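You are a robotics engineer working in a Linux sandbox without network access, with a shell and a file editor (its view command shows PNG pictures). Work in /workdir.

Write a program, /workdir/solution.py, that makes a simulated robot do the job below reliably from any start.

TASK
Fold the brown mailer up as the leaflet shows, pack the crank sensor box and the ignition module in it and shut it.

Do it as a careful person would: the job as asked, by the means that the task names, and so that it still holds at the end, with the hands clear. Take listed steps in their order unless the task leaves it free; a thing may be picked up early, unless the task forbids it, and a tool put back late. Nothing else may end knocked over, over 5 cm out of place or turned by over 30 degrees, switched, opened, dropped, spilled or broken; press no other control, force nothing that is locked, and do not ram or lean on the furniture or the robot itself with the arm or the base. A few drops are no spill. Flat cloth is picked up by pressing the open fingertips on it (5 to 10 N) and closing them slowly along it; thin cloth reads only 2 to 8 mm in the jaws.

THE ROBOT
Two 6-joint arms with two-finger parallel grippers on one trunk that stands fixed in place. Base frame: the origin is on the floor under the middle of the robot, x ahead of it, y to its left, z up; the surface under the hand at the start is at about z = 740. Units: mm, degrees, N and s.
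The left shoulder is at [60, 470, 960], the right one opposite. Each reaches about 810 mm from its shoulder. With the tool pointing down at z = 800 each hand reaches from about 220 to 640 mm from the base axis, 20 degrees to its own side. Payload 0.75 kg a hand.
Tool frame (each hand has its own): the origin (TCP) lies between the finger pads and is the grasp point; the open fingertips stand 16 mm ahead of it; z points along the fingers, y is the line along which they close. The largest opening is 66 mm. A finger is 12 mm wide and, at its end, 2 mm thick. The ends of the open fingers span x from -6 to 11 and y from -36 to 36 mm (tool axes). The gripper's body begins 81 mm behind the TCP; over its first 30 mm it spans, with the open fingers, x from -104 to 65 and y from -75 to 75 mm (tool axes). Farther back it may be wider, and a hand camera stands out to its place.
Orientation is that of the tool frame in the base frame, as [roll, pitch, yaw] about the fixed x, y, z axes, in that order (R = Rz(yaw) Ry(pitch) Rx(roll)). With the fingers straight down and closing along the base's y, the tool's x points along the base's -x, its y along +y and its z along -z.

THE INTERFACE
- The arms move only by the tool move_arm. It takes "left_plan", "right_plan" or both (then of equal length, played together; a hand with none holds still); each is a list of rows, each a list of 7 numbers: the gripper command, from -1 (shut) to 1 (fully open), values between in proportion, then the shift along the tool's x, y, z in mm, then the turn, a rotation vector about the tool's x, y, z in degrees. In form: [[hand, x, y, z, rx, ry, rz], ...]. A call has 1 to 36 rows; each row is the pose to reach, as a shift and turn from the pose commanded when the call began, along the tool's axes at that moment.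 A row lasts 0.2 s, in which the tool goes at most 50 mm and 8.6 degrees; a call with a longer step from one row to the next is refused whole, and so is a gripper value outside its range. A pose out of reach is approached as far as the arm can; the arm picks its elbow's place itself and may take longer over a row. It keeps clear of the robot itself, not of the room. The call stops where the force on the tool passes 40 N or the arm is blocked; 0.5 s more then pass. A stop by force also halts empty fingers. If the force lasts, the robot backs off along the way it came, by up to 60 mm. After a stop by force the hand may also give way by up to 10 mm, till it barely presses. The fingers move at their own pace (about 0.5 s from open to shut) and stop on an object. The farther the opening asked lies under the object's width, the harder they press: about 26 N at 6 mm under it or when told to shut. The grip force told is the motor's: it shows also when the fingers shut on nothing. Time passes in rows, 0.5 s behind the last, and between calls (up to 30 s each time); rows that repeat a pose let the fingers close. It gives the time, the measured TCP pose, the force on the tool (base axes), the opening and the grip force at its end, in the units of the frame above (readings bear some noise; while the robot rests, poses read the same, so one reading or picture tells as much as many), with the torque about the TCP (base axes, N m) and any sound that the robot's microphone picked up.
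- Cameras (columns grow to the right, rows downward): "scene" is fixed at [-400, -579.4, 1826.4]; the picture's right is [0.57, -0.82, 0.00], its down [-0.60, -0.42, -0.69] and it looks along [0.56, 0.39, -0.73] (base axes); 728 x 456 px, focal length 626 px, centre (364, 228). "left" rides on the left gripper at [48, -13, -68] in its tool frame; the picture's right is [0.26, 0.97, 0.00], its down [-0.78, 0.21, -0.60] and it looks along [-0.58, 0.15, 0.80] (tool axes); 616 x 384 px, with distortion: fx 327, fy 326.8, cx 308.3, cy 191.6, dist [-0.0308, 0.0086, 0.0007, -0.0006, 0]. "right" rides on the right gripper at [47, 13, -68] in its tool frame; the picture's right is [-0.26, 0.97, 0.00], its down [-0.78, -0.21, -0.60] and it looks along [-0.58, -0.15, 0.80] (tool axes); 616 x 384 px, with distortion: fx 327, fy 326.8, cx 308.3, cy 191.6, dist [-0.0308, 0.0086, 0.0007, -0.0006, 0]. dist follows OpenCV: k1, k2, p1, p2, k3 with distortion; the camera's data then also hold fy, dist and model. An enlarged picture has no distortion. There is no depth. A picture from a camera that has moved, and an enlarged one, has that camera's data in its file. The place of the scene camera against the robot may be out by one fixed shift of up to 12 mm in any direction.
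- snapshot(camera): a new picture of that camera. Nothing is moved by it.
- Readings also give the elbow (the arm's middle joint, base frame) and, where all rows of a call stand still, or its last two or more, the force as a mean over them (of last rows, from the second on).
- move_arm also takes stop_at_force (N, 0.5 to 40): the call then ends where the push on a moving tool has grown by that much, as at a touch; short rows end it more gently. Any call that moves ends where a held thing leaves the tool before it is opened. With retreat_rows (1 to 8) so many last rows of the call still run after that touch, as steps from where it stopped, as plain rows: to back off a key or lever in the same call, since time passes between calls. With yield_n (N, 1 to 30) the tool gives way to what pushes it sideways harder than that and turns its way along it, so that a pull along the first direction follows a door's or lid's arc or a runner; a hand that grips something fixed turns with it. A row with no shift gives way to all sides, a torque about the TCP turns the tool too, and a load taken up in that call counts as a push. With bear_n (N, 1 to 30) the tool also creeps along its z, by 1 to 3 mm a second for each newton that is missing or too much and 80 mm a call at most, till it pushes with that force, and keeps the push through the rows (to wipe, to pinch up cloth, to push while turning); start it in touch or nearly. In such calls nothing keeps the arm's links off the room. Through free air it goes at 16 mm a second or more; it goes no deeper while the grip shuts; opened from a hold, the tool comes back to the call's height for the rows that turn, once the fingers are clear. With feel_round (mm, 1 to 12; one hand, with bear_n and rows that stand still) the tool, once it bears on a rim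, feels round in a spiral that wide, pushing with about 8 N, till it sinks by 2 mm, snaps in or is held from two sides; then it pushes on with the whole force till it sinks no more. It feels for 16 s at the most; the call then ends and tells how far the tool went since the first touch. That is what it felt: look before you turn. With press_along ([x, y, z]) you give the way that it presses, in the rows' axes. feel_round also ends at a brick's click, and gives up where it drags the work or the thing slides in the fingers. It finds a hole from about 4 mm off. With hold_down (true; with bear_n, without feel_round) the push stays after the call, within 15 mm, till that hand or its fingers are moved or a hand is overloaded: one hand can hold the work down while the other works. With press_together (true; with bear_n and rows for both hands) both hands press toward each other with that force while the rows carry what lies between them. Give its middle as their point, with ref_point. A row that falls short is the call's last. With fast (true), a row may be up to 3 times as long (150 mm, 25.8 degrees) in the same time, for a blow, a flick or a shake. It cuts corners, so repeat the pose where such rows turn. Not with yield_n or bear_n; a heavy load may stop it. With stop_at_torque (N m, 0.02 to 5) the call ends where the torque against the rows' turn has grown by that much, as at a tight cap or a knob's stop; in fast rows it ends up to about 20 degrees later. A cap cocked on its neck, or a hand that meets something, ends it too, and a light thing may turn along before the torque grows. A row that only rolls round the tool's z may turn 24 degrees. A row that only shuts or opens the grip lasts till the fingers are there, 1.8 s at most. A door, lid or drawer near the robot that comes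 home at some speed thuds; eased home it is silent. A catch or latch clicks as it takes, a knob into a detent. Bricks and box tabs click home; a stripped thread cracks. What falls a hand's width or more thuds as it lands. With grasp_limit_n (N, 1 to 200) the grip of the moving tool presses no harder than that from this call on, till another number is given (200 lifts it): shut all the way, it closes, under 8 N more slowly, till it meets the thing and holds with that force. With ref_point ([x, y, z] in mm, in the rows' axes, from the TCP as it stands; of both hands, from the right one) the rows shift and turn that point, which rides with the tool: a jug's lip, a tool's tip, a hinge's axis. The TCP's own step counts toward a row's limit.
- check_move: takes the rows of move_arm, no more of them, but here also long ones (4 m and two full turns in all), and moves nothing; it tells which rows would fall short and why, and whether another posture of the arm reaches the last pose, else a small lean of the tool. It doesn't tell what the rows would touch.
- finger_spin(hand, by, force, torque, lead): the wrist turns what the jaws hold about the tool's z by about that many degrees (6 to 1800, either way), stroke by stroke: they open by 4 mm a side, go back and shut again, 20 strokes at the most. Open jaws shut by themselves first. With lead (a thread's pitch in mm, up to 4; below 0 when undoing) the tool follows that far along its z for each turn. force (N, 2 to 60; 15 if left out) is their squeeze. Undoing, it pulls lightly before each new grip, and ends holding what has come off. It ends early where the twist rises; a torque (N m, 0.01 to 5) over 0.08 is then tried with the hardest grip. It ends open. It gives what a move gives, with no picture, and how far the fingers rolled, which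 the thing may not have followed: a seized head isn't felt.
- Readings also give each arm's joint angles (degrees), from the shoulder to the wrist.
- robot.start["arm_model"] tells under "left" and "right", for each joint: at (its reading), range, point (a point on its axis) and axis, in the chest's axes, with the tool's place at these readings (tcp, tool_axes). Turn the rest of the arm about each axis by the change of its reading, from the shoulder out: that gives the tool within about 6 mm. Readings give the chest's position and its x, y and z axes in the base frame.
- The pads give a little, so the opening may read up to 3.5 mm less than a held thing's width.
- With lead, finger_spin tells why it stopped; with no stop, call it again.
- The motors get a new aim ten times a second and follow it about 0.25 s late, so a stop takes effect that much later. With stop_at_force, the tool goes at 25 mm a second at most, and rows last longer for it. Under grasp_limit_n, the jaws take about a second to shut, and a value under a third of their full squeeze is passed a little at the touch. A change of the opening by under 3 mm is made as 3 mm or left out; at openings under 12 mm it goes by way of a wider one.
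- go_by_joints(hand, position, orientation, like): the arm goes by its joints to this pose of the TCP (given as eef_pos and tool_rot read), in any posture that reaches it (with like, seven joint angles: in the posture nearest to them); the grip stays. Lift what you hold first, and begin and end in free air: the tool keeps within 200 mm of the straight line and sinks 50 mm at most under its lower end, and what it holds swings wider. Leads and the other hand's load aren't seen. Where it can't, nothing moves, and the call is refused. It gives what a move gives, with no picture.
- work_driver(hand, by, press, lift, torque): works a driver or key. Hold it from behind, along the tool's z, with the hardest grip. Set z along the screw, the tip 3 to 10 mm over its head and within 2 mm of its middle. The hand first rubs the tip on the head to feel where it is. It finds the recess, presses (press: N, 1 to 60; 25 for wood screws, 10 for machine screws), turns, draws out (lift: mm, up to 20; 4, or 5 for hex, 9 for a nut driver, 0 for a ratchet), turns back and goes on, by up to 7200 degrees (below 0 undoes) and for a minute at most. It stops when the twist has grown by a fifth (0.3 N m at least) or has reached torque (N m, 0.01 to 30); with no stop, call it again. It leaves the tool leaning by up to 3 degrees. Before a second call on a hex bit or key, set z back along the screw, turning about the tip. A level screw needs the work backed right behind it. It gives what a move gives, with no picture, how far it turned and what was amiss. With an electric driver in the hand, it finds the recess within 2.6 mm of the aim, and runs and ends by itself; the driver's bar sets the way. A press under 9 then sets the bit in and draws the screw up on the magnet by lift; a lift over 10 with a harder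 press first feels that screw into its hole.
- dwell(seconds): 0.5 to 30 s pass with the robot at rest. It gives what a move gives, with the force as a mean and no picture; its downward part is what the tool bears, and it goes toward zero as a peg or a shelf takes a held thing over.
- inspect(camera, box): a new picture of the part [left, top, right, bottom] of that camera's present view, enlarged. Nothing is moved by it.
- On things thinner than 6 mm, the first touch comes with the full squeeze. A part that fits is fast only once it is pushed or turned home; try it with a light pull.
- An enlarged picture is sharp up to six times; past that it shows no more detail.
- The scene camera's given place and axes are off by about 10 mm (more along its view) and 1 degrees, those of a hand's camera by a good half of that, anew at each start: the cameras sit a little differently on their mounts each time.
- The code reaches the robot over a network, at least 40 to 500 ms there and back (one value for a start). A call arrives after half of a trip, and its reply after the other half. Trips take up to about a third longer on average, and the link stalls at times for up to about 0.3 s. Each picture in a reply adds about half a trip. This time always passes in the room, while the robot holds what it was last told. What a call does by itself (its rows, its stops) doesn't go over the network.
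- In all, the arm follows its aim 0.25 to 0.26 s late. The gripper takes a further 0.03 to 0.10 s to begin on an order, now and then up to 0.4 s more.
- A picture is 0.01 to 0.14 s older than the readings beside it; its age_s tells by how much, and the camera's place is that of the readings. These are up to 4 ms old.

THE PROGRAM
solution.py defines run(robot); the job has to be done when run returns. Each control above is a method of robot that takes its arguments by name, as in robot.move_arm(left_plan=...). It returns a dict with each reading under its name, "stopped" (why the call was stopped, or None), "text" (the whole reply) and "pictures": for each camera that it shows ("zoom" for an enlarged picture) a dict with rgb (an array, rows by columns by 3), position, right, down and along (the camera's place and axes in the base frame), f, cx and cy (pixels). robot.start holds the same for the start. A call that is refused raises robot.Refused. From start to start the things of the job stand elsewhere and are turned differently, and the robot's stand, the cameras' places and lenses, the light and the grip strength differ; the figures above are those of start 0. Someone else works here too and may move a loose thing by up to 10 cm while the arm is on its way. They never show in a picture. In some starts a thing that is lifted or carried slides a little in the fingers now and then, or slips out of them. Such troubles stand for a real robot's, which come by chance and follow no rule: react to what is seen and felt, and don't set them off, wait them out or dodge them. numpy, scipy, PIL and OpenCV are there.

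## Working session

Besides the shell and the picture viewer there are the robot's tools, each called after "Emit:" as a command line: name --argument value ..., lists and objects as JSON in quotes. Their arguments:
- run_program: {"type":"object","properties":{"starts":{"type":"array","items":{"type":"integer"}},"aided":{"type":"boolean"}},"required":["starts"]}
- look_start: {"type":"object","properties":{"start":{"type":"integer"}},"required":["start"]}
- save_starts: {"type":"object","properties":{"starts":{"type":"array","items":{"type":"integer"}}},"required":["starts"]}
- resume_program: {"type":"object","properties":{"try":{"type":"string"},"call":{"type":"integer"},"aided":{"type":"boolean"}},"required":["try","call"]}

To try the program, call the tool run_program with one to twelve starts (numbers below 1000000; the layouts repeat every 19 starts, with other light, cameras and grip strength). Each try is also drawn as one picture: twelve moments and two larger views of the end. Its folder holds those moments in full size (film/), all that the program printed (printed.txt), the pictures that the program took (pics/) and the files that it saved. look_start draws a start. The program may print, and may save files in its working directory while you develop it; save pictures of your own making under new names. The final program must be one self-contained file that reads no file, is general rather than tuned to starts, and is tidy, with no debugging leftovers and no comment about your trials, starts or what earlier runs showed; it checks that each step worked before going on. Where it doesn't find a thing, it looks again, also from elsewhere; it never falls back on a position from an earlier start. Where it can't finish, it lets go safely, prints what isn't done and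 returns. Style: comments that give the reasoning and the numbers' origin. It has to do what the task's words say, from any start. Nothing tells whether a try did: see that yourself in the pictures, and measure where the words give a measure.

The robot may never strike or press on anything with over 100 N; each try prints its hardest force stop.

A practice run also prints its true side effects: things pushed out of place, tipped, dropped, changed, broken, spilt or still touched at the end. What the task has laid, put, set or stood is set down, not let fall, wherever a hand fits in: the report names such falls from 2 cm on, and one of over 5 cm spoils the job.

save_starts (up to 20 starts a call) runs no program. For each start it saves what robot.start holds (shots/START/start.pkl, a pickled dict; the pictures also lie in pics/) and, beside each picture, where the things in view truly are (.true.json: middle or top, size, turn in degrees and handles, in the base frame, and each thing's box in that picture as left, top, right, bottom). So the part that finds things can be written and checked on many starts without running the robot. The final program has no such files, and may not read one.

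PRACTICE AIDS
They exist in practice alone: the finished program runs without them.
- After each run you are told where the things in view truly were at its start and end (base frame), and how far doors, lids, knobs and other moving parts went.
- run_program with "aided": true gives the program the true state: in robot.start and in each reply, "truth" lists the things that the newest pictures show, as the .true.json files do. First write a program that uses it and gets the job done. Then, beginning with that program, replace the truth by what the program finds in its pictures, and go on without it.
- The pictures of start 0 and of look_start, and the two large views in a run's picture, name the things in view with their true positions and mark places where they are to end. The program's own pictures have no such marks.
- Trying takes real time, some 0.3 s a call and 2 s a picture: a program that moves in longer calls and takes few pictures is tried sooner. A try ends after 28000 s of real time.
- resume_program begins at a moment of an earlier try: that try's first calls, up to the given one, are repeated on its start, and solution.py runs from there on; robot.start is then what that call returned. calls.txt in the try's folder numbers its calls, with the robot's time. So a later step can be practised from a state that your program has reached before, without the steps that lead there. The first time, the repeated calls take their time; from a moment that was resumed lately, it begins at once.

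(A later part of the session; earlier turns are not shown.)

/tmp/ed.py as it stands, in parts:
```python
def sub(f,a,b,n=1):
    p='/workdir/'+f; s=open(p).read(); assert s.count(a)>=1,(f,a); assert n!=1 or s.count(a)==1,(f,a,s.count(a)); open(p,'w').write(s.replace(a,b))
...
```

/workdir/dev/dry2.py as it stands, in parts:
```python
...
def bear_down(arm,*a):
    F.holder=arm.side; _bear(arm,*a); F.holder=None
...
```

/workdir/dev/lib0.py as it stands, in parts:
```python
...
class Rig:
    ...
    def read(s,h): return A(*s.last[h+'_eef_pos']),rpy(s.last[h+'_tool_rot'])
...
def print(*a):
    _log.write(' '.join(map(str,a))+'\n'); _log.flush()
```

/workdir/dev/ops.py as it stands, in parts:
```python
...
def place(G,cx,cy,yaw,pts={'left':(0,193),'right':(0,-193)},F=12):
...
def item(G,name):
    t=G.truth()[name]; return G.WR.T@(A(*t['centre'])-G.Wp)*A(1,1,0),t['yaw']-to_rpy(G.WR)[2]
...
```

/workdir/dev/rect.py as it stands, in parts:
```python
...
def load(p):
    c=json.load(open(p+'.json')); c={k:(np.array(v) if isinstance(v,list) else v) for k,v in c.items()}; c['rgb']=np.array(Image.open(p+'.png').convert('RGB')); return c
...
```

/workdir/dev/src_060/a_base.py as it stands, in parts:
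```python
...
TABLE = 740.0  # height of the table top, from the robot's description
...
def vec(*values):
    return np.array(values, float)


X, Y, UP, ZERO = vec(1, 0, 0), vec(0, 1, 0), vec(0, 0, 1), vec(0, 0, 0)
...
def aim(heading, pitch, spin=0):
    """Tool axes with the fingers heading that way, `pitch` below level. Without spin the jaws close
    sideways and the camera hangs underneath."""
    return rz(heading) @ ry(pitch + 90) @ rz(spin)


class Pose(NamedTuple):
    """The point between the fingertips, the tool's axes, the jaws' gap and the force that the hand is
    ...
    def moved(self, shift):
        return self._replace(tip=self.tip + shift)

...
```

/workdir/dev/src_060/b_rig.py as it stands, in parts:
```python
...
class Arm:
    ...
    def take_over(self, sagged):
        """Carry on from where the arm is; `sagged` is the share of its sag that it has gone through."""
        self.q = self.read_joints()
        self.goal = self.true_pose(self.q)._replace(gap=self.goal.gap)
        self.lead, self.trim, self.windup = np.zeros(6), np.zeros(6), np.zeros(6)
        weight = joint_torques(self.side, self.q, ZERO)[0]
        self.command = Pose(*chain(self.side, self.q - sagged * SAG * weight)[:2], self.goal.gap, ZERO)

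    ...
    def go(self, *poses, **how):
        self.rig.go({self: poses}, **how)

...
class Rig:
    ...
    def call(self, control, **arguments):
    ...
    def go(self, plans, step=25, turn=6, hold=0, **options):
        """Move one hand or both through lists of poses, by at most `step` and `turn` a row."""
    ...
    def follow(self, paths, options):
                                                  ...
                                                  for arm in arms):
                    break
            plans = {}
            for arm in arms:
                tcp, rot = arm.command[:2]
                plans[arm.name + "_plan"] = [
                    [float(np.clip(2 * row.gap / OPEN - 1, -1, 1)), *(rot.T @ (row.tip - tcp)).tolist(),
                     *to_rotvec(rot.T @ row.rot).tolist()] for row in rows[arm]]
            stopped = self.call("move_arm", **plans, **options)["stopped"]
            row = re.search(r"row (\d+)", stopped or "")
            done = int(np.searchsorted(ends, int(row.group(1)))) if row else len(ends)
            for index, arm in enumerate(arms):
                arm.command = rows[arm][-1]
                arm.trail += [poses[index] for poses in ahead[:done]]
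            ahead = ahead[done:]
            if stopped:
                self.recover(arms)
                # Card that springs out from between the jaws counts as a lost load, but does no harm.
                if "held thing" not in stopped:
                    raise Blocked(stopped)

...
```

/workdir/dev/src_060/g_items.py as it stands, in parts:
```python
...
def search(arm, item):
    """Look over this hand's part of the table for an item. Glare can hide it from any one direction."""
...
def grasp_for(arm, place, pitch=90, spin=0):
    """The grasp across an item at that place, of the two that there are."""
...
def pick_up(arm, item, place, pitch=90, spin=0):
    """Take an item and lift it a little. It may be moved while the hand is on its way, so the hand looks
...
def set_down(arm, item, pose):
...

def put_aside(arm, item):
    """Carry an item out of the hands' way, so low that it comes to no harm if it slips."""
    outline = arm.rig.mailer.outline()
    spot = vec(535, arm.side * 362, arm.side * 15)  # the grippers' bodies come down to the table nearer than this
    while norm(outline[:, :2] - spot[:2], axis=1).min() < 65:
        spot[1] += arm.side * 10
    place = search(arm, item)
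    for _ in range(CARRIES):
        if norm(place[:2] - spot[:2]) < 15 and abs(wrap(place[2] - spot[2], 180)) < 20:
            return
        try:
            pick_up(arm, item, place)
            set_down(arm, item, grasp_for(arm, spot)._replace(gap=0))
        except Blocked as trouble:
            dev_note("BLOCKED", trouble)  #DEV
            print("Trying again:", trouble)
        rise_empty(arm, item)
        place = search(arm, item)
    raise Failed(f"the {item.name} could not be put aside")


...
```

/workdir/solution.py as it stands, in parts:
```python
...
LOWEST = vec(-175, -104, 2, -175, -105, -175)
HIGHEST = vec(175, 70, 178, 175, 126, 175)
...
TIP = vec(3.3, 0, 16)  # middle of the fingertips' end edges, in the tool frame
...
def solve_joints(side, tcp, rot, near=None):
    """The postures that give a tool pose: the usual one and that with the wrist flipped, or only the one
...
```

```bash
cd /workdir && cat dev/hooks.py | head -120; cat build.py; cat dev/x_probe.py; ls -d */ ; ls runs 2>/dev/null | tail -20
```

```text
# ======== development hooks (not in the final build)
import pickle, os, time as _time
np.set_printoptions(precision=1, suppress=True, linewidth=200)
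DEV = dict(n=0, truth=[], log=open("log.txt", "w"), views=[], tag="", resumed=False, t0=_time.process_time())
TRUE_NAMES = {"front": "front wall", "back": "back wall", "lid": "lid", "tuck": "tuck flap"}
for _s, _n in ((1, "left "), (-1, "right ")):
    for _k, _v in (("front ear", "front ear"), ("back ear", "back ear"), ("wing", "lid wing"), ("outer", "outer wall"), ("top", "wall top"), ("inner", "inner wall")):
        TRUE_NAMES[_k, _s] = _n + _v
SHORT = {k: "".join(w[0] for w in v.split()).upper() for k, v in TRUE_NAMES.items()}
def dev_note(*a):
    DEV["log"].write(" ".join(map(str, a)) + "\n"); DEV["log"].flush()
def dev_call(rig, control, arguments, reply):
    DEV["n"] += 1
    if "truth" in reply: DEV["truth"] = reply["truth"]
    if reply.get("stopped"): dev_note("   STOP", DEV["n"], reply["stopped"][:150])
    if reply.get("heard"): dev_note("   heard", DEV["n"], reply["heard"])
    extra = [k for k in reply if "reach" in k]
    if extra: dev_note("   short", DEV["n"], extra, [reply[k] for k in extra])
    if control != "snapshot":
        DEV.setdefault("moves", []).append((DEV["n"], DEV["tag"], control, {k: v for k, v in reply.items() if k not in ("text", "pictures")},
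            {s: (a.goal, a.true_pose(a.read_joints())) for s, a in rig.arms.items()}, rig.mailer.place.copy()))
def true_state(truth):
    T = {t["name"].replace("brown mailer ", ""): t for t in truth}
    P = {"front wall": (-54, 0), "back wall": (54, 0), "left outer wall": (0, 93.3), "right outer wall": (0, -93.3)}
    a = [P[k] for k in P if k in T]; b = [T[k]["pivot"][:2] for k in P if k in T]
    if "brown mailer" in T: a.append((0, 0)); b.append(T["brown mailer"]["centre"][:2])
    place = None
    if len(a) >= 2 and np.ptp(a, axis=0).max() > 90:
        a, b = np.array(a, float), np.array(b, float)
        yaw = np.degrees(np.angle((((b - b.mean(0)) @ [1, 1j]) * ((a - a.mean(0)) @ [1, 1j]).conj()).sum()))
        place = vec(*(b.mean(0) - rz(yaw)[:2, :2] @ a.mean(0)), yaw)
    return place, {k: T[v]["now"] for k, v in TRUE_NAMES.items() if v in T}, T
def dev_view(view):
    rig = view.arm.rig
    DEV["views"].append(dict(n=DEV["n"], tag=DEV["tag"], side=view.arm.side, q=view.q, gap=view.gap, mount=view.arm.mount, cast=view.arm.cast, truth=DEV["truth"],
        lens={k: v for k, v in view.lens.items() if k != "rgb"}, errors={s: a.errors.copy() for s, a in rig.arms.items()},
        joints={s: a.read_joints() for s, a in rig.arms.items()}, gaps={s: a.gap for s, a in rig.arms.items()},
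        gauge=getattr(rig, 'gauge', None), place=rig.mailer.place.copy(), angles=dict(rig.mailer.angles), locked=set(rig.mailer.locked)))
    dev_save()
def dev_save():
    pickle.dump(DEV["views"], open("views.pkl", "wb"))
def dev_flat(view, camera, seen, misses):
    DEV.setdefault("flat", []).append(int((np.abs(misses) < 1).sum()))
def dev_calibrated(rig, worst):
    place = np.mean([p for p in (true_state(v["truth"])[0] for v in DEV["views"][-8:]) if p is not None] or [rig.mailer.place], 0)
    rig.gauge = (place, rig.mailer.place.copy())
    dev_note("CAL", round(worst, 1), len(DEV.get("flat")), rig.mailer.place, "off", rig.mailer.place - place, "L", rig.left.errors[:6], "R", rig.right.errors[:6])
def gauged(rig, place):
    if place is None: return None
    a, b = rig.gauge
    return vec(*(b[:2] + rz(b[2] - a[2])[:2, :2] @ (place[:2] - a[:2])), place[2] + b[2] - a[2])
def angle_text(angles, old=None):
    return " ".join(f"{SHORT[k]}={v:.0f}" for k, v in angles.items() if k in SHORT and (abs(v) > 2.5 if old is None else abs(v - old[k]) > 1.5))
def dev_survey(view, hoped, state, quality):
    mailer = view.arm.rig.mailer
    place, angles, T = true_state(DEV["truth"])
    fit = dict(zip(PANELS, state[3:]))
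    DEV["views"][-1].update(kind="survey", loose=dict(hoped), fit=state, quality=quality)
    tilt = T.get("brown mailer", {}).get("tilt")
    err = "" if place is None else state[:3] - gauged(view.arm.rig, place)
    moved = state[:3] - mailer.place
    text = " ".join(f"{SHORT[k]}={fit[k]:.0f}" + (f"({angles[k]:.0f})" if k in angles and abs(angles[k] - fit[k]) > 1.5 else "" if k in angles else "?")
                    for k in SHORT if k in dict(hoped) and abs(fit[k]) > 2.5 or abs(fit[k] - mailer.angles[k]) > 2.5 or k in angles and abs(angles[k] - fit[k]) > 4.5)
    dev_note(f"  [{DEV['n']}] q{quality:.2f}", f"moved {moved}" if norm(moved * (1, 1, 2)) > 2.5 else "", f"err {err}" if place is not None and norm(err * (1, 1, 2)) > 2.2 else "", f"tilt {tilt}" if tilt else "", text)
def dev_item(view, item, centre, reach, base, place, score):
    DEV["views"][-1].update(kind="item", item=item.name, centre=centre, reach=reach, base=base)
    t = true_state(DEV["truth"])[2].get(item.name)
    err = ""
    if t:
        e = place - gauged(view.arm.rig, vec(*t["centre"][:2], t["yaw"])); e[2] = wrap(e[2])
        err = f"err {e} z{t['centre'][2]:.0f}" + (f" tilt {t['tilt']}" if t["tilt"] else "")
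    dev_note(f"  [{DEV['n']}]", item.name[:5], place, f"{score:.2f}", err)
def dev_step(rig, task, tries):
    DEV["tag"] = task
    dev_note(f"{task}{' AGAIN' if tries else ''} ({DEV['n']}, {rig.reply['time']:.0f}s)")
    state = ({s: {k: (v.__name__ if callable(v) else [tuple(p) for p in v] if k == "trail" else tuple(v) if isinstance(v, Pose) else v) for k, v in a.__dict__.items() if k != "rig"} for s, a in rig.arms.items()},
             dict(rig.mailer.__dict__), {k: v for k, v in rig.__dict__.items() if k not in ("robot", "reply", "mailer", "arms", "left", "right")}, DEV["stage"])
    DEV.setdefault("states", {})[DEV["n"]] = pickle.dumps(state)
    pickle.dump(DEV["states"], open("states.pkl", "wb"))
def dev_skip(rig, stage):
    DEV["stage"] = stage.__name__
    if RESUME and not DEV["resumed"]:
        arms, mailer, rest, name = pickle.loads(pickle.load(open(f"/workdir/runs/{RESUME[0]}/states.pkl", "rb"))[RESUME[1]])
        if name != stage.__name__: return True
        DEV["resumed"] = True; DEV["n"] = RESUME[1]
        rig.mailer.__dict__.update(mailer); rig.__dict__.update(rest)
        for s, a in rig.arms.items():
            d = arms[s]; d["goal"], d["command"], d["trail"] = Pose(*d["goal"]), Pose(*d["command"]), [Pose(*p) for p in d["trail"]]
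            d["hold"] = d["hold"] and globals()[d["hold"]]
            a.__dict__.update(d)
    if STOP_AT == stage.__name__ or DEV.get("stopped"):
        DEV["stopped"] = True
        return True
    return False
def dev_end(rig):
    dev_save(); pickle.dump([(n, t, c, r, {s: tuple(map(tuple, v)) for s, v in g.items()}, p) for n, t, c, r, g, p in DEV.get("moves", [])], open("moves.pkl", "wb"))
    dev_note("END calls", DEV["n"], "t", rig.reply["time"], "cpu", round(_time.process_time() - DEV["t0"]), angle_text(rig.mailer.angles))
_run = run
def run(robot):
    if RESUME:
        import pickle as _p
        st = dict(robot.start); s0 = _p.load(open("/workdir/shots/0/start.pkl", "rb"))
        last = _p.load(open(f"/workdir/runs/{RESUME[0]}/moves.pkl", "rb"))
        last = [m for m in last if m[0] <= RESUME[1]][-1][3]
        st = {**last, **st, "pictures": s0["pictures"]}
        class R:
            start = st; Refused = robot.Refused
            def __getattr__(s, k): return getattr(robot, k)
        robot_ = R()
    else: robot_ = robot
    try: _run(robot_)
    except Exception:
        import traceback; dev_note(traceback.format_exc()); dev_save(); raise
import sys,glob,re
src=''.join(open(f).read() for f in sorted(glob.glob('/workdir/src/*.py')))
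args=dict(a.split('=') if '=' in a else (a,1) for a in sys.argv[1:])
if 'final' in args:
    src=''.join(l for l in src.splitlines(True) if '#DEV' not in l); assert 'dev_' not in src
else:
    r=args.get('resume'); r=r and (r.split(':')[0],int(r.split(':')[1]))
    src+=f"\nRESUME={r!r}\nSTOP_AT={args.get('stop')!r}\nTRUTH={args.get('truth','')!r}\n"+open('/workdir/dev/hooks.py').read()
    if 'extra' in args: src+=open('/workdir/dev/'+args['extra']+'.py').read()
open(args.get('out','/workdir/solution.py'),'w').write(src)

def run(robot):
    rig = Rig(robot); arm = rig.left
    stand_aside(rig.right); stand_aside(arm)
    shown = False
    for y in (200, 365, 480):
        for yaw in (0, 45, 90, 135, 180, -90):
            for lean in (0, 20):
                line = f"y{y} yaw{yaw} lean{lean}: "
                rot = aim(yaw, 90 + lean * np.sign(np.cos(np.radians(yaw)).round(3)))
                if lean and abs(yaw) == 90: continue
                try: arm.jump(Pose(vec(300, y, 120), rot))
                except Blocked as e: dev_note(line, e); continue
                for x in (180, 200, 220, 240, 260):
                    tcp, r0 = arm.command[:2]
                    rows = [[1.0, *(r0.T @ (vec(x, y, TABLE + z) - rot @ TIP - tcp)).tolist(), 0, 0, 0] for z in (116, 50, 25, 15, 10, 6)]
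                    rep = robot.check_move(left_plan=rows)
                    if not shown: dev_note({k: v for k, v in rep.items() if k != 'truth'}); shown = True
                    line += f" {x}:" + "".join(sorted(set(re.findall(r"row (\d)", rep["text"])))) + ("b" if "body" in rep["text"] else "")
                dev_note(line)
    dev_note({k: v for k, v in rep.items() if k != 'truth'})
dev/
pics/
runs/
shots/
src/
start0/
057_start2
057_start3
057_start4
057_start6
057_start8
058_start2
059_start2
060_start21
060_start24
060_start26
060_start28
060_start29
060_start31
060_start32
060_start33
060_start35
060_start38
060_start39
060_start42
061_start4
```

```bash
cd /workdir && cat runs/060_start42/log.txt | cut -c1-260 | head -60; cat runs/061_start4/log.txt | cut -c1-400; grep -h "short" runs/05[67]*/log.txt runs/060*/log.txt | cut -c1-250 | sort | uniq -c | sort -rn | head -20
```

```text
CAL 1.6 16 [308.7  35.3 -14.9] off [-5.3 -0.5 -0.4] L [ 0.4 -0.1  0.3  0.7 -0.1 -6.1] R [ 0.1  0.6 -0.9 -0.6  2.9 -1.1]
park ignition module (50, 68s)
  [52] ignit [293.5 401.5  -2. ] 0.82 err [ 3.  -3.1 -0.6] z748
  [55] ignit [246. 379.  -4.] 0.49 err [ 6.7 -0.   0.4] z748
  [59] ignit [217.  365.5  -5. ] 0.66 err [ 2.8 -1.7  0.4] z748
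   short 62 ['left hand out of reach, approached as far as the arm can'] ["row 3 (row 3: the arm would meet the robot's body; short by 4.0 mm and 0.0 degrees)"]
  [63] ignit [217.  365.5  -5. ] 0.61 err [ 2.8 -1.7  0.4] z748
  [68] ignit [217.  365.5  -5. ] 0.62 err [ 2.8 -1.7  0.4] z748
BLOCKED the ignition module is not in the hand
  [75] ignit [216.5 365.  354. ] 0.44 err [ 2.3 -2.2 -0.6] z748
  [77] ignit [216.5 365.  355. ] 0.74 err [ 2.3 -2.2  0.4] z748
   short 79 ['left hand out of reach, approached as far as the arm can'] ["row 3 (row 3: the arm would meet the robot's body; short by 5.0 mm and 0.0 degrees)"]
  [80] ignit [216.5 366.  355. ] 0.56 err [ 2.3 -1.2  0.4] z748
  [85] ignit [216.5 366.   -5. ] 0.61 err [ 2.3 -1.2  0.4] z748
BLOCKED the ignition module is not in the hand
  [92] ignit [216.5 365.  354. ] 0.45 err [ 2.3 -2.2 -0.6] z748
  [94] ignit [217.5 364.   -5. ] 0.72 err [ 3.3 -3.2  0.4] z748
   short 96 ['left hand out of reach, approached as far as the arm can'] ["row 4 (row 4: the arm would meet the robot's body; short by 23.0 mm and 0.0 degrees)"]
  [97] ignit [236.5 364.5  -4. ] 0.54 err [22.3 -2.7  1.4] z748
  [101] ignit [216.5 366.   -5. ] 0.62 err [ 2.3 -1.2  0.4] z748
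   short 104 ['left hand out of reach, approached as far as the arm can'] ["row 3 (row 3: the arm would meet the robot's body; short by 6.0 mm and 0.0 degrees)"]
  [105] ignit [216.5 366.   -5. ] 0.57 err [ 2.3 -1.2  0.4] z748
  [110] ignit [216.5 365.   -5. ] 0.62 err [ 2.3 -2.2  0.4] z748
BLOCKED the ignition module is not in the hand
  [117] ignit [216.5 365.   -5. ] 0.45 err [ 2.3 -2.2  0.4] z748
  [119] ignit [216.5 365.  355. ] 0.74 err [ 2.3 -2.2  0.4] z748
   short 121 ['left hand out of reach, approached as far as the arm can'] ["row 4 (row 4: the arm would meet the robot's body; short by 22.0 mm and 0.0 degrees)"]
  [122] ignit [216.5 366.   -5. ] 0.55 err [ 2.3 -1.2  0.4] z748
  [127] ignit [216.5 366.   -5. ] 0.60 err [ 2.3 -1.2  0.4] z748
BLOCKED the ignition module is not in the hand
  [134] ignit [217.5 365.   -5. ] 0.44 err [ 3.3 -2.2  0.4] z748
  [136] ignit [216.5 364.   -5. ] 0.73 err [ 2.3 -3.2  0.4] z748
   short 138 ['left hand out of reach, approached as far as the arm can'] ["row 4 (row 4: the arm would meet the robot's body; short by 22.0 mm and 0.0 degrees)"]
  [139] ignit [216.5 365.5  -5. ] 0.56 err [ 2.3 -1.7  0.4] z748
  [144] ignit [216.5 365.5  -5. ] 0.64 err [ 2.3 -1.7  0.4] z748
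BLOCKED the ignition module is not in the hand
  [151] ignit [216.5 365.  354. ] 0.43 err [ 2.3 -2.2 -0.6] z748
  [153] ignit [216.5 365.  355. ] 0.74 err [ 2.3 -2.2  0.4] z748
FAILED the ignition module could not be put aside
END calls 153 t 193.0 cpu 16 
{'stopped': None, 'text': "left hand would fall short: row 2, 3, 4, 5, 6 (row 2: the arm would meet the robot's body; short by 48.0 mm and 0.0 degrees; no clear posture reaches the last pose from here)", 'left hand would fall short': "row 2, 3, 4, 5, 6 (row 2: the arm would meet the robot's body; short by 48.0 mm and 0.0 degrees; no clear posture reaches the last pose from here)", 'pictures': {}}
y200 yaw0 lean0:  180:2b 200:3b 220:6b 240: 260:
y200 yaw0 lean20:  180:2b 200: 220: 240: 260:
y200 yaw45 lean0:  180:2b 200:2b 220:2b 240: 260:
y200 yaw45 lean20:  180:2b 200:2b 220:3b 240: 260:
y200 yaw90 lean0:  180:2b 200:2b 220:2b 240:6b 260:
y200 yaw135 lean0:  the left hand cannot reach
y200 yaw135 lean20:  the left hand cannot reach
y200 yaw180 lean0:  180:2b 200:3b 220: 240: 260:
y200 yaw180 lean20:  180:2b 200: 220: 240: 260:
y200 yaw-90 lean0:  180:2b 200:2b 220:2b 240:6b 260:
y365 yaw0 lean0:  180:2b 200:3b 220:6b 240: 260:
y365 yaw0 lean20:  180:2b 200: 220: 240: 260:
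y365 yaw45 lean0:  180:2b 200:2b 220:2b 240: 260:
y365 yaw45 lean20:  180:2b 200:2b 220:3b 240: 260:
y365 yaw90 lean0:  180:2b 200:2b 220:2b 240:6b 260:
y365 yaw135 lean0:  180:2b 200:2b 220:2b 240:3b 260:5b
y365 yaw135 lean20:  the left hand cannot reach
y365 yaw180 lean0:  180:2b 200:2b 220:3b 240:3b 260:
y365 yaw180 lean20:  180:2b 200: 220: 240: 260:
y365 yaw-90 lean0:  180:2b 200:2b 220:2b 240:6b 260:
y480 yaw0 lean0:  180:2b 200:2b 220:2b 240: 260:
y480 yaw0 lean20:  180:2b 200: 220: 240: 260:
y480 yaw45 lean0:  180:1b 200:1b 220:2b 240: 260:
y480 yaw45 lean20:  180:1b 200:2b 220:3b 240: 260:
y480 yaw90 lean0:  180:1b 200:1b 220:2b 240:2b 260:
y480 yaw135 lean0:  180:1b 200:1b 220:2b 240:3b 260:
y480 yaw135 lean20:  180:1b 200:2b 220:3b 240: 260:
y480 yaw180 lean0:  the left hand cannot reach
y480 yaw180 lean20:  the left hand cannot reach
y480 yaw-90 lean0:  180:1b 200:1b 220:2b 240:2b 260:
{'stopped': None, 'text': 'every row is in reach', 'every row is in reach': '', 'pictures': {}}
      1    short 96 ['left hand out of reach, approached as far as the arm can'] ["row 4 (row 4: the arm would meet the robot's body; short by 23.0 mm and 0.0 degrees)"]
      1    short 79 ['left hand out of reach, approached as far as the arm can'] ["row 3 (row 3: the arm would meet the robot's body; short by 5.0 mm and 0.0 degrees)"]
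      1    short 62 ['left hand out of reach, approached as far as the arm can'] ["row 3 (row 3: the arm would meet the robot's body; short by 4.0 mm and 0.0 degrees)"]
      1    short 153 ['left hand out of reach, approached as far as the arm can'] ["row 4 (row 4: the arm would meet the robot's body; short by 6.0 mm and 1.0 degrees)"]
      1    short 138 ['left hand out of reach, approached as far as the arm can'] ["row 4 (row 4: the arm would meet the robot's body; short by 22.0 mm and 0.0 degrees)"]
      1    short 137 ['left hand out of reach, approached as far as the arm can'] ["row 4 (row 4: the arm would meet the robot's body; short by 6.0 mm and 1.0 degrees)"]
      1    short 121 ['left hand out of reach, approached as far as the arm can'] ["row 4 (row 4: the arm would meet the robot's body; short by 22.0 mm and 0.0 degrees)"]
      1    short 104 ['left hand out of reach, approached as far as the arm can'] ["row 3 (row 3: the arm would meet the robot's body; short by 6.0 mm and 0.0 degrees)"]
```

```bash
cd /workdir && python3 - <<'E'
import json,glob,os
for s in sorted(int(os.path.basename(d)) for d in glob.glob('shots/*')):
    T={}
    for f in glob.glob(f'shots/{s}/**/*.true.json',recursive=True):
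        d=json.load(open(f))
        for t in (d if isinstance(d,list) else d.get('things',d.get('truth',[]))):
            T[t['name']]=t
    print(s,*[(n[:5],[round(v) for v in T[n]['centre'][:2]],round(T[n]['yaw'])) for n in ('ignition module','crank sensor box','brown mailer') if n in T], [n for n in T if 'mailer' not in n and n not in('ignition module','crank sensor box')])
E
for d in runs/056* runs/057* runs/060*; do python3 - $d <<'E'
import sys,re
d=sys.argv[1]
last={}
out=[]
for l in open(d+'/log.txt'):
    if l.startswith(('park','pack')): tag=l.split('(')[0].strip(); last={}; k=0
    m=re.match(r'\s+\[(\d+)\] (ignit|crank) \[\s*([-\d.]+)\s+([-\d.]+)\s+([-\d.]+)\s*\] ([\d.]+)',l)
    if m:
        p=[float(m.group(i)) for i in (3,4,5)]
        k+=1
        if m.group(2) in last and k<=3:
            q=last[m.group(2)]
            if abs(p[0]-q[0])+abs(p[1]-q[1])>15: out.append((tag,q,p,m.group(6)))
        last[m.group(2)]=p
if out: print(d,out)
E
done
```

```text
0 ('ignit', [356, 252], 79) ('crank', [351, -497], -80) ('brown', [309, -155], -57) []
1 ('ignit', [453, 235], -117) ('crank', [348, -336], 139) ('brown', [354, -11], -97) []
2 ('ignit', [341, 280], 78) ('crank', [283, -494], -94) ('brown', [271, -79], -88) []
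3 ('ignit', [381, 425], -135) ('crank', [495, -188], -142) ('brown', [356, 113], -88) []
4 ('ignit', [293, 405], -1) ('crank', [549, -250], 88) ('brown', [314, 37], -104) []
5 ('ignit', [398, 285], -151) ('crank', [347, -348], 85) ('brown', [270, 52], -87) []
6 ('ignit', [289, 438], -126) ('crank', [520, -202], -31) ('brown', [293, 96], -64) []
7 ('ignit', [374, 292], -9) ('crank', [332, -392], -169) ('brown', [355, -34], -81) []
8 ('ignit', [366, 478], -14) ('crank', [400, -240], 130) ('brown', [344, 110], -126) []
9 ('ignit', [452, 157], 115) ('crank', [471, -358], -122) ('brown', [369, -103], -95) []
10 ('ignit', [440, 343], -143) ('crank', [344, -372], -7) ('brown', [316, 13], -122) []
11 ('ignit', [326, 415], -97) ('crank', [452, -296], 178) ('brown', [349, 74], -115) []
12 ('ignit', [399, 300], -128) ('crank', [336, -364], 153) ('brown', [349, -58], -87) []
13 ('ignit', [284, 171], -10) ('crank', [390, -412], -66) ('brown', [341, -84], -99) []
14 ('ignit', [332, 370], -179) ('crank', [421, -244], 17) ('brown', [323, 3], -73) []
15 ('ignit', [339, 277], -137) ('crank', [462, -374], -118) ('brown', [306, -51], -96) []
16 ('ignit', [367, 175], -56) ('crank', [415, -456], 39) ('brown', [323, -103], -64) []
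17 ('ignit', [547, 296], 16) ('crank', [338, -290], 120) ('brown', [358, 65], -62) []
18 ('ignit', [284, 323], 41) ('crank', [370, -220], 45) ('brown', [321, 61], -107) []
runs/056_start11 [('park ignition module', [329.0, 414.0, 263.0], [331.5, 433.7, 803.0], '0.77'), ('park ignition module', [331.5, 433.7, 803.0], [328.0, 413.7, 263.0], '0.81')]
runs/056_start9 [('park ignition module', [249.5, 483.0, -1.0], [486.5, 101.5, 118.0], '0.57'), ('park ignition module', [486.5, 101.5, 118.0], [249.5, 490.7, 722.0], '0.46')]
runs/057_start1 [('park crank sensor box', [347.5, -336.0, 139.0], [377.5, -383.5, 138.0], '0.75'), ('park crank sensor box', [377.5, -383.5, 138.0], [390.0, -404.5, 138.0], '0.77')]
runs/057_start15 [('park crank sensor box', [458.5, -371.5, 241.0], [484.0, -359.0, 154.0], '0.40'), ('park crank sensor box', [484.0, -359.0, 154.0], [461.5, -376.0, 240.0], '0.55')]
runs/057_start16 [('park ignition module', [286.5, 482.5, 180.0], [372.5, 172.5, 303.0], '0.77'), ('park crank sensor box', [411.0, -452.5, 217.0], [692.0, -207.0, 100.0], '0.34'), ('park crank sensor box', [692.0, -207.0, 100.0], [412.5, -457.5, 38.0], '0.73')]
runs/057_start18 [('park crank sensor box', [659.0, -271.0, 186.0], [369.0, -215.0, 45.0], '0.74')]
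runs/057_start3 [('park crank sensor box', [490.0, -186.5, 218.0], [528.5, -516.5, 0.0], '0.29')]
runs/057_start8 [('park ignition module', [366.0, 475.0, 345.0], [234.0, 213.5, 90.0], '0.40'), ('park ignition module', [234.0, 213.5, 90.0], [366.5, 477.5, 346.0], '0.81'), ('park crank sensor box', [397.5, -240.0, 130.0], [438.5, -216.0, 130.0], '0.52')]
runs/060_start28 [('park ignition module', [250.0, 482.5, -2.0], [444.0, 160.0, 115.0], '0.65'), ('park crank sensor box', [456.0, -351.5, 238.0], [462.5, -361.0, 235.0], '0.44')]
runs/060_start35 [('park ignition module', [223.0, 481.5, 0.0], [371.5, 171.5, 303.0], '0.79'), ('park crank sensor box', [410.0, -451.5, 218.0], [694.0, -220.0, 100.0], '0.35'), ('park crank sensor box', [694.0, -220.0, 100.0], [414.0, -457.5, 38.0], '0.74')]
runs/060_start38 [('park crank sensor box', [346.0, -492.5, 278.0], [676.5, -252.5, 171.0], '0.35'), ('park crank sensor box', [676.5, -252.5, 171.0], [346.5, -495.0, 280.0], '0.75')]
runs/060_start39 [('park ignition module', [455.0, 231.5, 243.0], [228.5, 581.5, 0.0], '0.36')]
runs/060_start42 [('park ignition module', [293.5, 401.5, -2.0], [246.0, 379.0, -4.0], '0.49'), ('park ignition module', [246.0, 379.0, -4.0], [217.0, 365.5, -5.0], '0.66')]
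```

```bash
cd /workdir && python3 - <<'E'
exec(open('dev/ed.py').read())
sub('b_rig','''            stopped = self.call("move_arm", **plans, **options)["stopped"]
            row''','''            stopped = self.call("move_arm", **plans, **options)["stopped"]
            row''')
sub('b_rig','''                arm.trail += [poses[index] for poses in ahead[:done]]
''','''                arm.trail += [poses[index] for poses in ahead[:done]]
                if re.search(rf"{arm.name} hand out of reach[^(]*\\b{len(rows[arm])} \\(", self.reply["text"]):
                    arm.take_over(1.0)  # the last row fell short, so the next call counts from where it ended
''')
sub('g_items','''def put_aside(arm, item):''','''def draw_away(arm, item, place):
    """An upright hand does not fit so near the robot's stand: leaning fingertips drag the item by its top."""
    to_local = arm.rig.mailer.to_local
    top = Pose(vec(max(place[0], 200), place[1], TABLE + item.size[2]), aim(0, 115), 20)
    end = top.moved((320 - top.tip[0]) * X)
    bear_down(arm, 5, to_local(top.moved(vec(50, 0, 90))), to_local(top))
    arm.go(to_local(end), Pose(push=ZERO), to_local(end.moved(30 * UP)), step=10)


def put_aside(arm, item):''')
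sub('g_items','''        try:
            pick_up(arm, item, place)
            set_down(arm, item, grasp_for(arm, spot)._replace(gap=0))
''','''        try:
            if place[0] < 268:
                draw_away(arm, item, place)
            else:
                pick_up(arm, item, place)
                set_down(arm, item, grasp_for(arm, spot)._replace(gap=0))
''')
E
cat dev/ed.py; python3 - <<'E'
import pickle
m=pickle.load(open('/workdir/runs/060_start42/moves.pkl','rb'))
for x in m:
    if x[0]==62: print(x[3].keys())
E
grep -n "^ *62" runs/060_start42/calls.txt | cut -c1-400; python3 build.py && python3 dev/dry2.py 12 fast=1 | tail -8
```

```text
def sub(f,a,b,n=1):
    p='/workdir/'+f; s=open(p).read(); assert s.count(a)>=1,(f,a); assert n!=1 or s.count(a)==1,(f,a,s.count(a)); open(p,'w').write(s.replace(a,b))
def between(f,a,z,b):
    p='/workdir/'+f; s=open(p).read(); i=s.index(a); j=s.index(z,i) if z else len(s); open(p,'w').write(s[:i]+b+s[j:])
dict_keys(['stopped', 'time', 'left_eef_pos', 'left_tool_rot', 'left_ft_force', 'left_ft_torque', 'left_gripper_width', 'left_gripper_force', 'left_joint angles', 'left_elbow', 'left hand out of reach, approached as far as the arm can', 'right_eef_pos', 'right_tool_rot', 'right_ft_force', 'right_ft_torque', 'right_gripper_width', 'right_gripper_force', 'right_joint angles', 'right_elbow', "left joints allow a turn about the tool's z of", 'chest position', 'chest axes', 'truth'])
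62:62 82.2 s move_arm
12 calls 539 t 972
LIFT THE WING | r fin/table 4@12:115
CREASE THE FRONT WALL | r fin/table 4@12:130
RAISE THE BACK WALL | r fin/table 4@12:148
RAISE THE RIGHT SIDE | HANDS r.tip 15@12:323
RAISE THE LEFT SIDE | HANDS r.rail 15@12:380
FOLD THE TUCK FLAP | HANDS r.rail 24@12:468 | HANDS r.cam 23@12:468
FOLD THE LEFT WING | HANDS r.rail 25@12:480Traceback (most recent call last):
  File "<stdin>", line 2, in <module>
  File "<string>", line 2, in sub
FileNotFoundError: [Errno 2] No such file or directory: '/workdir/b_rig'
```

```bash
cd /workdir && python3 - <<'E'
exec(open('dev/ed.py').read())
sub('src/b_rig.py','''                arm.trail += [poses[index] for poses in ahead[:done]]
''','''                arm.trail += [poses[index] for poses in ahead[:done]]
                if re.search(rf"{arm.name} hand out of reach[^(]*\\b{len(rows[arm])} \\(", self.reply["text"]):
                    arm.take_over(1.0)  # the last row fell short, so the next call counts from where it ended
''')
sub('src/g_items.py','''def put_aside(arm, item):''','''def draw_away(arm, item, place):
    """An upright hand does not fit so near the robot's stand: leaning fingertips drag the item by its top."""
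    to_local = arm.rig.mailer.to_local
    top = Pose(vec(max(place[0], 200), place[1], TABLE + item.size[2]), aim(0, 115), 20)
    end = top.moved((320 - top.tip[0]) * X)
    bear_down(arm, 5, to_local(top.moved(vec(50, 0, 90))), to_local(top))
    arm.go(to_local(end), Pose(push=ZERO), to_local(end.moved(30 * UP)), step=10)


def put_aside(arm, item):''')
sub('src/g_items.py','''        try:
            pick_up(arm, item, place)
            set_down(arm, item, grasp_for(arm, spot)._replace(gap=0))
''','''        try:
            if place[0] < 268:
                draw_away(arm, item, place)
            else:
                pick_up(arm, item, place)
                set_down(arm, item, grasp_for(arm, spot)._replace(gap=0))
''')
E
python3 build.py && python3 dev/dry2.py 12 fast=1 | tail -8; python3 - <<'E'
exec(open('/workdir/solution.py').read().split('# ======== development')[0])
for side in (1,):
  for y in (120,200,300,400,480,580):
    s=''
    for x in (200,230,260,320):
      for z in (17,110):
        rot=aim(0,115); q=solve_joints(side,vec(x,side*y,TABLE+z)-rot@TIP,rot)[0]
        s+=f' {x},{z}:{min((q-LOWEST).min(),(HIGHEST-q).min()):.0f}(q5={q[4]:.0f})'
    print(y,s)
E
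```

```text
12 calls 539 t 972
LIFT THE WING | r fin/table 4@12:115
CREASE THE FRONT WALL | r fin/table 4@12:130
RAISE THE BACK WALL | r fin/table 4@12:148
RAISE THE RIGHT SIDE | HANDS r.tip 15@12:323
RAISE THE LEFT SIDE | HANDS r.rail 15@12:380
FOLD THE TUCK FLAP | HANDS r.rail 24@12:468 | HANDS r.cam 23@12:468
FOLD THE LEFT WING | HANDS r.rail 25@12:480
120  200,17:35(q5=59) 200,110:47(q5=72) 230,17:33(q5=62) 230,110:44(q5=74) 260,17:31(q5=66) 260,110:41(q5=77) 320,17:25(q5=73) 320,110:34(q5=84)
200  200,17:43(q5=53) 200,110:57(q5=68) 230,17:41(q5=56) 230,110:53(q5=71) 260,17:38(q5=60) 260,110:50(q5=73) 320,17:32(q5=67) 320,110:43(q5=79)
300  200,17:44(q5=48) 200,110:46(q5=67) 230,17:48(q5=51) 230,110:52(q5=69) 260,17:45(q5=55) 260,110:55(q5=71) 320,17:39(q5=62) 320,110:50(q5=76)
400  200,17:34(q5=45) 200,110:37(q5=67) 230,17:40(q5=48) 230,110:43(q5=69) 260,17:47(q5=52) 260,110:49(q5=70) 320,17:43(q5=59) 320,110:51(q5=75)
480  200,17:32(q5=44) 200,110:35(q5=68) 230,17:38(q5=48) 230,110:41(q5=69) 260,17:45(q5=51) 260,110:47(q5=70) 320,17:43(q5=59) 320,110:51(q5=75)
580  200,17:37(q5=46) 200,110:40(q5=67) 230,17:43(q5=49) 230,110:46(q5=68) 260,17:48(q5=53) 260,110:52(q5=70) 320,17:41(q5=60) 320,110:51(q5=75)
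```

Emit:
run_program --starts '[26,29,33,42,2,41,44,46,49,53,55,56]' --aided true

```text
start 26: the program ran to its end; ended at 1174 s after 621 calls; force stops 0; side effects: none; picture: runs/062_start26/film.png
truly, at the start (base frame, mm): brown mailer middle [355.0, -34.0, 741.0], turned -81.0 degrees; crank sensor box middle [332.0, -392.0, 749.0], turned -169.0 degrees; brown mailer inside top [359.0, -33.0, 743.0], turned -81.0 degrees; ignition module middle [374.0, 292.0, 748.0], turned -9.0 degrees; brown mailer right wall top middle [380.0, -192.0, 741.0], turned to 0.0 degrees (shut 90.0, open 0.0); brown mailer right inner wall middle [386.0, -225.0, 741.0], turned to 0.0 degrees (shut 90.0, open 0.0); brown mailer right outer wall middle [375.0, -157.0, 741.0], turned to -0.0 degrees (shut 90.0, open 0.0); brown mailer right front ear middle [290.0, -159.0, 741.0], turned to -0.0 degrees (shut 90.0, open 0.0); brown mailer right back ear middle [456.0, -133.0, 741.0], turned to 0.0 degrees (shut 90.0, open 0.0); brown mailer left wall top middle [330.0, 124.0, 741.0], turned to 0.0 degrees (shut 90.0, open 0.0); brown mailer front wall middle [271.0, -47.0, 741.0], turned to 0.0 degrees (shut 90.0, open 0.0); brown mailer left outer wall middle [335.0, 90.0, 741.0], turned to -0.0 degrees (shut 90.0, open 0.0); brown mailer left inner wall middle [325.0, 158.0, 741.0], turned to 0.0 degrees (shut 90.0, open 0.0); brown mailer left back ear middle [420.0, 92.0, 741.0], turned to 0.0 degrees (shut 90.0, open 0.0); brown mailer left front ear middle [254.0, 65.0, 741.0], turned to -0.0 degrees (shut 90.0, open 0.0); brown mailer back wall middle [440.0, -20.0, 741.0], turned to -0.0 degrees (shut 90.0, open 0.0)
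truly, at the end (base frame, mm): brown mailer middle [411.0, -4.0, 741.0], turned -91.0 degrees; crank sensor box middle [417.0, -35.0, 752.0], turned 180.0 degrees; brown mailer inside top [415.0, -4.0, 743.0], turned -91.0 degrees; ignition module middle [412.0, 24.0, 751.0], turned -2.0 degrees; brown mailer right wall top middle [409.0, -94.0, 805.0], turned to 87.9 degrees (shut 90.0, open 0.0); brown mailer left wall top middle [413.0, 86.0, 805.0], turned to 89.4 degrees (shut 90.0, open 0.0); brown mailer left outer wall middle [414.0, 89.0, 773.0], turned to 89.6 degrees (shut 90.0, open 0.0); brown mailer right outer wall middle [409.0, -98.0, 773.0], turned to 89.6 degrees (shut 90.0, open 0.0); brown mailer right inner wall middle [409.0, -91.0, 774.0], turned to 91.4 degrees (shut 90.0, open 0.0); brown mailer left inner wall middle [413.0, 82.0, 774.0], turned to 90.0 degrees (shut 90.0, open 0.0); brown mailer right lid wing middle [410.0, -86.0, 779.0], turned to 90.8 degrees (shut 90.0, open 0.0); brown mailer left lid wing middle [415.0, 77.0, 779.0], turned to 92.1 degrees (shut 90.0, open 0.0); brown mailer lid middle [412.0, -4.0, 802.0], turned to 91.5 degrees (shut 90.0, open 0.0); brown mailer tuck flap middle [360.0, -3.0, 772.0], turned to 88.1 degrees (shut 90.0, open 0.0); brown mailer front wall middle [357.0, -3.0, 773.0], turned to 89.3 degrees (shut 90.0, open 0.0); brown mailer back wall middle [465.0, -5.0, 773.0], turned to 91.0 degrees (shut 90.0, open 0.0)
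truly, parts that move: brown mailer right wall top turns from 90 (shut) to 0 (open) degrees: 0 at the start, -0.2 to 97.7 on the way, 87.9 at the end; brown mailer right inner wall turns from 90 (shut) to 0 (open) degrees: 0 at the start, 0 to 110.7 on the way, 91.4 at the end; brown mailer right outer wall turns from 90 (shut) to 0 (open) degrees: -0 at the start, -0.1 to 90.4 on the way, 89.6 at the end; brown mailer right front ear turns from 90 (shut) to 0 (open) degrees: -0 at the start, -26.3 to 159.3 on the way, 89.5 at the end; brown mailer right back ear turns from 90 (shut) to 0 (open) degrees: 0 at the start, -40.9 to 156.1 on the way, 89.5 at the end; brown mailer left wall top turns from 90 (shut) to 0 (open) degrees: 0 at the start, -0.1 to 99.1 on the way, 89.4 at the end; brown mailer front wall turns from 90 (shut) to 0 (open) degrees: 0 at the start, 0 to 147.7 on the way, 89.3 at the end; brown mailer left outer wall turns from 90 (shut) to 0 (open) degrees: -0 at the start, -0.7 to 90.4 on the way, 89.6 at the end
The mailer is folded, packed and shut.

start 29: the program ran to its end; ended at 1155 s after 593 calls; force stops 0; side effects: none; picture: runs/062_start29/film.png
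truly, at the start (base frame, mm): brown mailer middle [316.0, 13.0, 741.0], turned -122.0 degrees; crank sensor box middle [344.0, -372.0, 749.0], turned -7.0 degrees; brown mailer inside top [320.0, 11.0, 743.0], turned -122.0 degrees; ignition module middle [440.0, 343.0, 748.0], turned -143.0 degrees; brown mailer right lid wing middle [404.0, -166.0, 741.0], turned to 0.0 degrees (shut 90.0, open 0.0); brown mailer right back ear middle [327.0, -128.0, 741.0], turned to 0.0 degrees (shut 90.0, open 0.0); brown mailer lid middle [460.0, -77.0, 741.0], turned to -0.0 degrees (shut 90.0, open 0.0); brown mailer back wall middle [389.0, -32.0, 741.0], turned to -0.0 degrees (shut 90.0, open 0.0); brown mailer right outer wall middle [250.0, -92.0, 741.0], turned to -0.0 degrees (shut 90.0, open 0.0); brown mailer tuck flap middle [528.0, -120.0, 741.0], turned to -0.0 degrees (shut 90.0, open 0.0); brown mailer right wall top middle [231.0, -122.0, 741.0], turned to 0.0 degrees (shut 90.0, open 0.0); brown mailer right inner wall middle [213.0, -151.0, 741.0], turned to 0.0 degrees (shut 90.0, open 0.0); brown mailer left front ear middle [306.0, 155.0, 741.0], turned to -0.0 degrees (shut 90.0, open 0.0); brown mailer left outer wall middle [383.0, 119.0, 741.0], turned to -0.0 degrees (shut 90.0, open 0.0); brown mailer left wall top middle [402.0, 149.0, 741.0], turned to 0.0 degrees (shut 90.0, open 0.0); brown mailer left inner wall middle [420.0, 178.0, 741.0], turned to 0.0 degrees (shut 90.0, open 0.0)
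truly, at the end (base frame, mm): brown mailer middle [410.0, 3.0, 741.0], turned -93.0 degrees; crank sensor box middle [411.0, -26.0, 752.0], turned -2.0 degrees; brown mailer inside top [414.0, 2.0, 743.0], turned -93.0 degrees; ignition module middle [419.0, 30.0, 751.0], turned 175.0 degrees; brown mailer left wall top middle [414.0, 93.0, 805.0], turned to 89.1 degrees (shut 90.0, open 0.0); brown mailer right wall top middle [405.0, -87.0, 805.0], turned to 88.9 degrees (shut 90.0, open 0.0); brown mailer right outer wall middle [405.0, -91.0, 773.0], turned to 89.6 degrees (shut 90.0, open 0.0); brown mailer left outer wall middle [414.0, 96.0, 773.0], turned to 89.6 degrees (shut 90.0, open 0.0); brown mailer right inner wall middle [405.0, -84.0, 774.0], turned to 90.5 degrees (shut 90.0, open 0.0); brown mailer left inner wall middle [414.0, 89.0, 774.0], turned to 90.2 degrees (shut 90.0, open 0.0); brown mailer left lid wing middle [415.0, 84.0, 779.0], turned to 90.5 degrees (shut 90.0, open 0.0); brown mailer right lid wing middle [407.0, -78.0, 779.0], turned to 92.2 degrees (shut 90.0, open 0.0); brown mailer right back ear middle [435.0, -89.0, 771.0], turned to 89.5 degrees (shut 90.0, open 0.0); brown mailer lid middle [410.0, 3.0, 802.0], turned to 91.5 degrees (shut 90.0, open 0.0); brown mailer tuck flap middle [358.0, 5.0, 772.0], turned to 88.1 degrees (shut 90.0, open 0.0); brown mailer front wall middle [355.0, 5.0, 773.0], turned to 89.3 degrees (shut 90.0, open 0.0)
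truly, parts that move: brown mailer right lid wing turns from 90 (shut) to 0 (open) degrees: 0 at the start, -19.4 to 157.6 on the way, 92.2 at the end; brown mailer right back ear turns from 90 (shut) to 0 (open) degrees: 0 at the start, -31.4 to 155.9 on the way, 89.5 at the end; brown mailer lid turns from 90 (shut) to 0 (open) degrees: -0 at the start, -1.8 to 91.5 on the way, 91.5 at the end; brown mailer back wall turns from 90 (shut) to 0 (open) degrees: -0 at the start, -0 to 149 on the way, 91 at the end; brown mailer right outer wall turns from 90 (shut) to 0 (open) degrees: -0 at the start, -0.1 to 90.4 on the way, 89.6 at the end; brown mailer tuck flap turns from 90 (shut) to 0 (open) degrees: -0 at the start, -0.3 to 123.7 on the way, 88.1 at the end; brown mailer right wall top turns from 90 (shut) to 0 (open) degrees: 0 at the start, -0.2 to 99 on the way, 88.9 at the end; brown mailer right inner wall turns from 90 (shut) to 0 (open) degrees: 0 at the start, 0 to 109.7 on the way, 90.5 at the end
The mailer is folded, packed and shut.

start 33: the program ran to its end; ended at 1124 s after 625 calls; force stops 0; side effects: none; picture: runs/062_start33/film.png
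truly, at the start (base frame, mm): brown mailer middle [323.0, 3.0, 741.0], turned -73.0 degrees; crank sensor box middle [421.0, -244.0, 749.0], turned 17.0 degrees; brown mailer inside top [327.0, 4.0, 743.0], turned -73.0 degrees; ignition module middle [332.0, 370.0, 748.0], turned -179.0 degrees; brown mailer right outer wall middle [360.0, -117.0, 741.0], turned to -0.0 degrees (shut 90.0, open 0.0); brown mailer right wall top middle [370.0, -150.0, 741.0], turned to 0.0 degrees (shut 90.0, open 0.0); brown mailer right front ear middle [276.0, -130.0, 741.0], turned to -0.0 degrees (shut 90.0, open 0.0); brown mailer right inner wall middle [380.0, -183.0, 741.0], turned to 0.0 degrees (shut 90.0, open 0.0); brown mailer right back ear middle [437.0, -81.0, 741.0], turned to 0.0 degrees (shut 90.0, open 0.0); brown mailer left outer wall middle [287.0, 123.0, 741.0], turned to -0.0 degrees (shut 90.0, open 0.0); brown mailer left wall top middle [277.0, 156.0, 741.0], turned to 0.0 degrees (shut 90.0, open 0.0); brown mailer front wall middle [242.0, -22.0, 741.0], turned to 0.0 degrees (shut 90.0, open 0.0); brown mailer left inner wall middle [267.0, 189.0, 741.0], turned to 0.0 degrees (shut 90.0, open 0.0); brown mailer left front ear middle [210.0, 87.0, 741.0], turned to -0.0 degrees (shut 90.0, open 0.0); brown mailer left back ear middle [371.0, 136.0, 741.0], turned to 0.0 degrees (shut 90.0, open 0.0); brown mailer back wall middle [405.0, 28.0, 741.0], turned to -0.0 degrees (shut 90.0, open 0.0)
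truly, at the end (base frame, mm): brown mailer middle [420.0, -4.0, 741.0], turned -93.0 degrees; crank sensor box middle [424.0, -38.0, 752.0], turned -2.0 degrees; brown mailer inside top [424.0, -4.0, 743.0], turned -93.0 degrees; ignition module middle [429.0, 26.0, 751.0], turned 177.0 degrees; brown mailer right wall top middle [415.0, -94.0, 805.0], turned to 89.7 degrees (shut 90.0, open 0.0); brown mailer left wall top middle [424.0, 86.0, 804.0], turned to 91.4 degrees (shut 90.0, open 0.0); brown mailer right outer wall middle [415.0, -97.0, 773.0], turned to 89.6 degrees (shut 90.0, open 0.0); brown mailer left outer wall middle [424.0, 90.0, 773.0], turned to 89.6 degrees (shut 90.0, open 0.0); brown mailer right inner wall middle [416.0, -90.0, 774.0], turned to 89.6 degrees (shut 90.0, open 0.0); brown mailer left inner wall middle [424.0, 83.0, 773.0], turned to 87.9 degrees (shut 90.0, open 0.0); brown mailer right lid wing middle [417.0, -85.0, 779.0], turned to 92.3 degrees (shut 90.0, open 0.0); brown mailer left lid wing middle [425.0, 78.0, 779.0], turned to 90.7 degrees (shut 90.0, open 0.0); brown mailer lid middle [420.0, -4.0, 802.0], turned to 91.5 degrees (shut 90.0, open 0.0); brown mailer tuck flap middle [368.0, -1.0, 772.0], turned to 88.1 degrees (shut 90.0, open 0.0); brown mailer front wall middle [365.0, -1.0, 773.0], turned to 89.3 degrees (shut 90.0, open 0.0); brown mailer back wall middle [473.0, -6.0, 773.0], turned to 91.0 degrees (shut 90.0, open 0.0)
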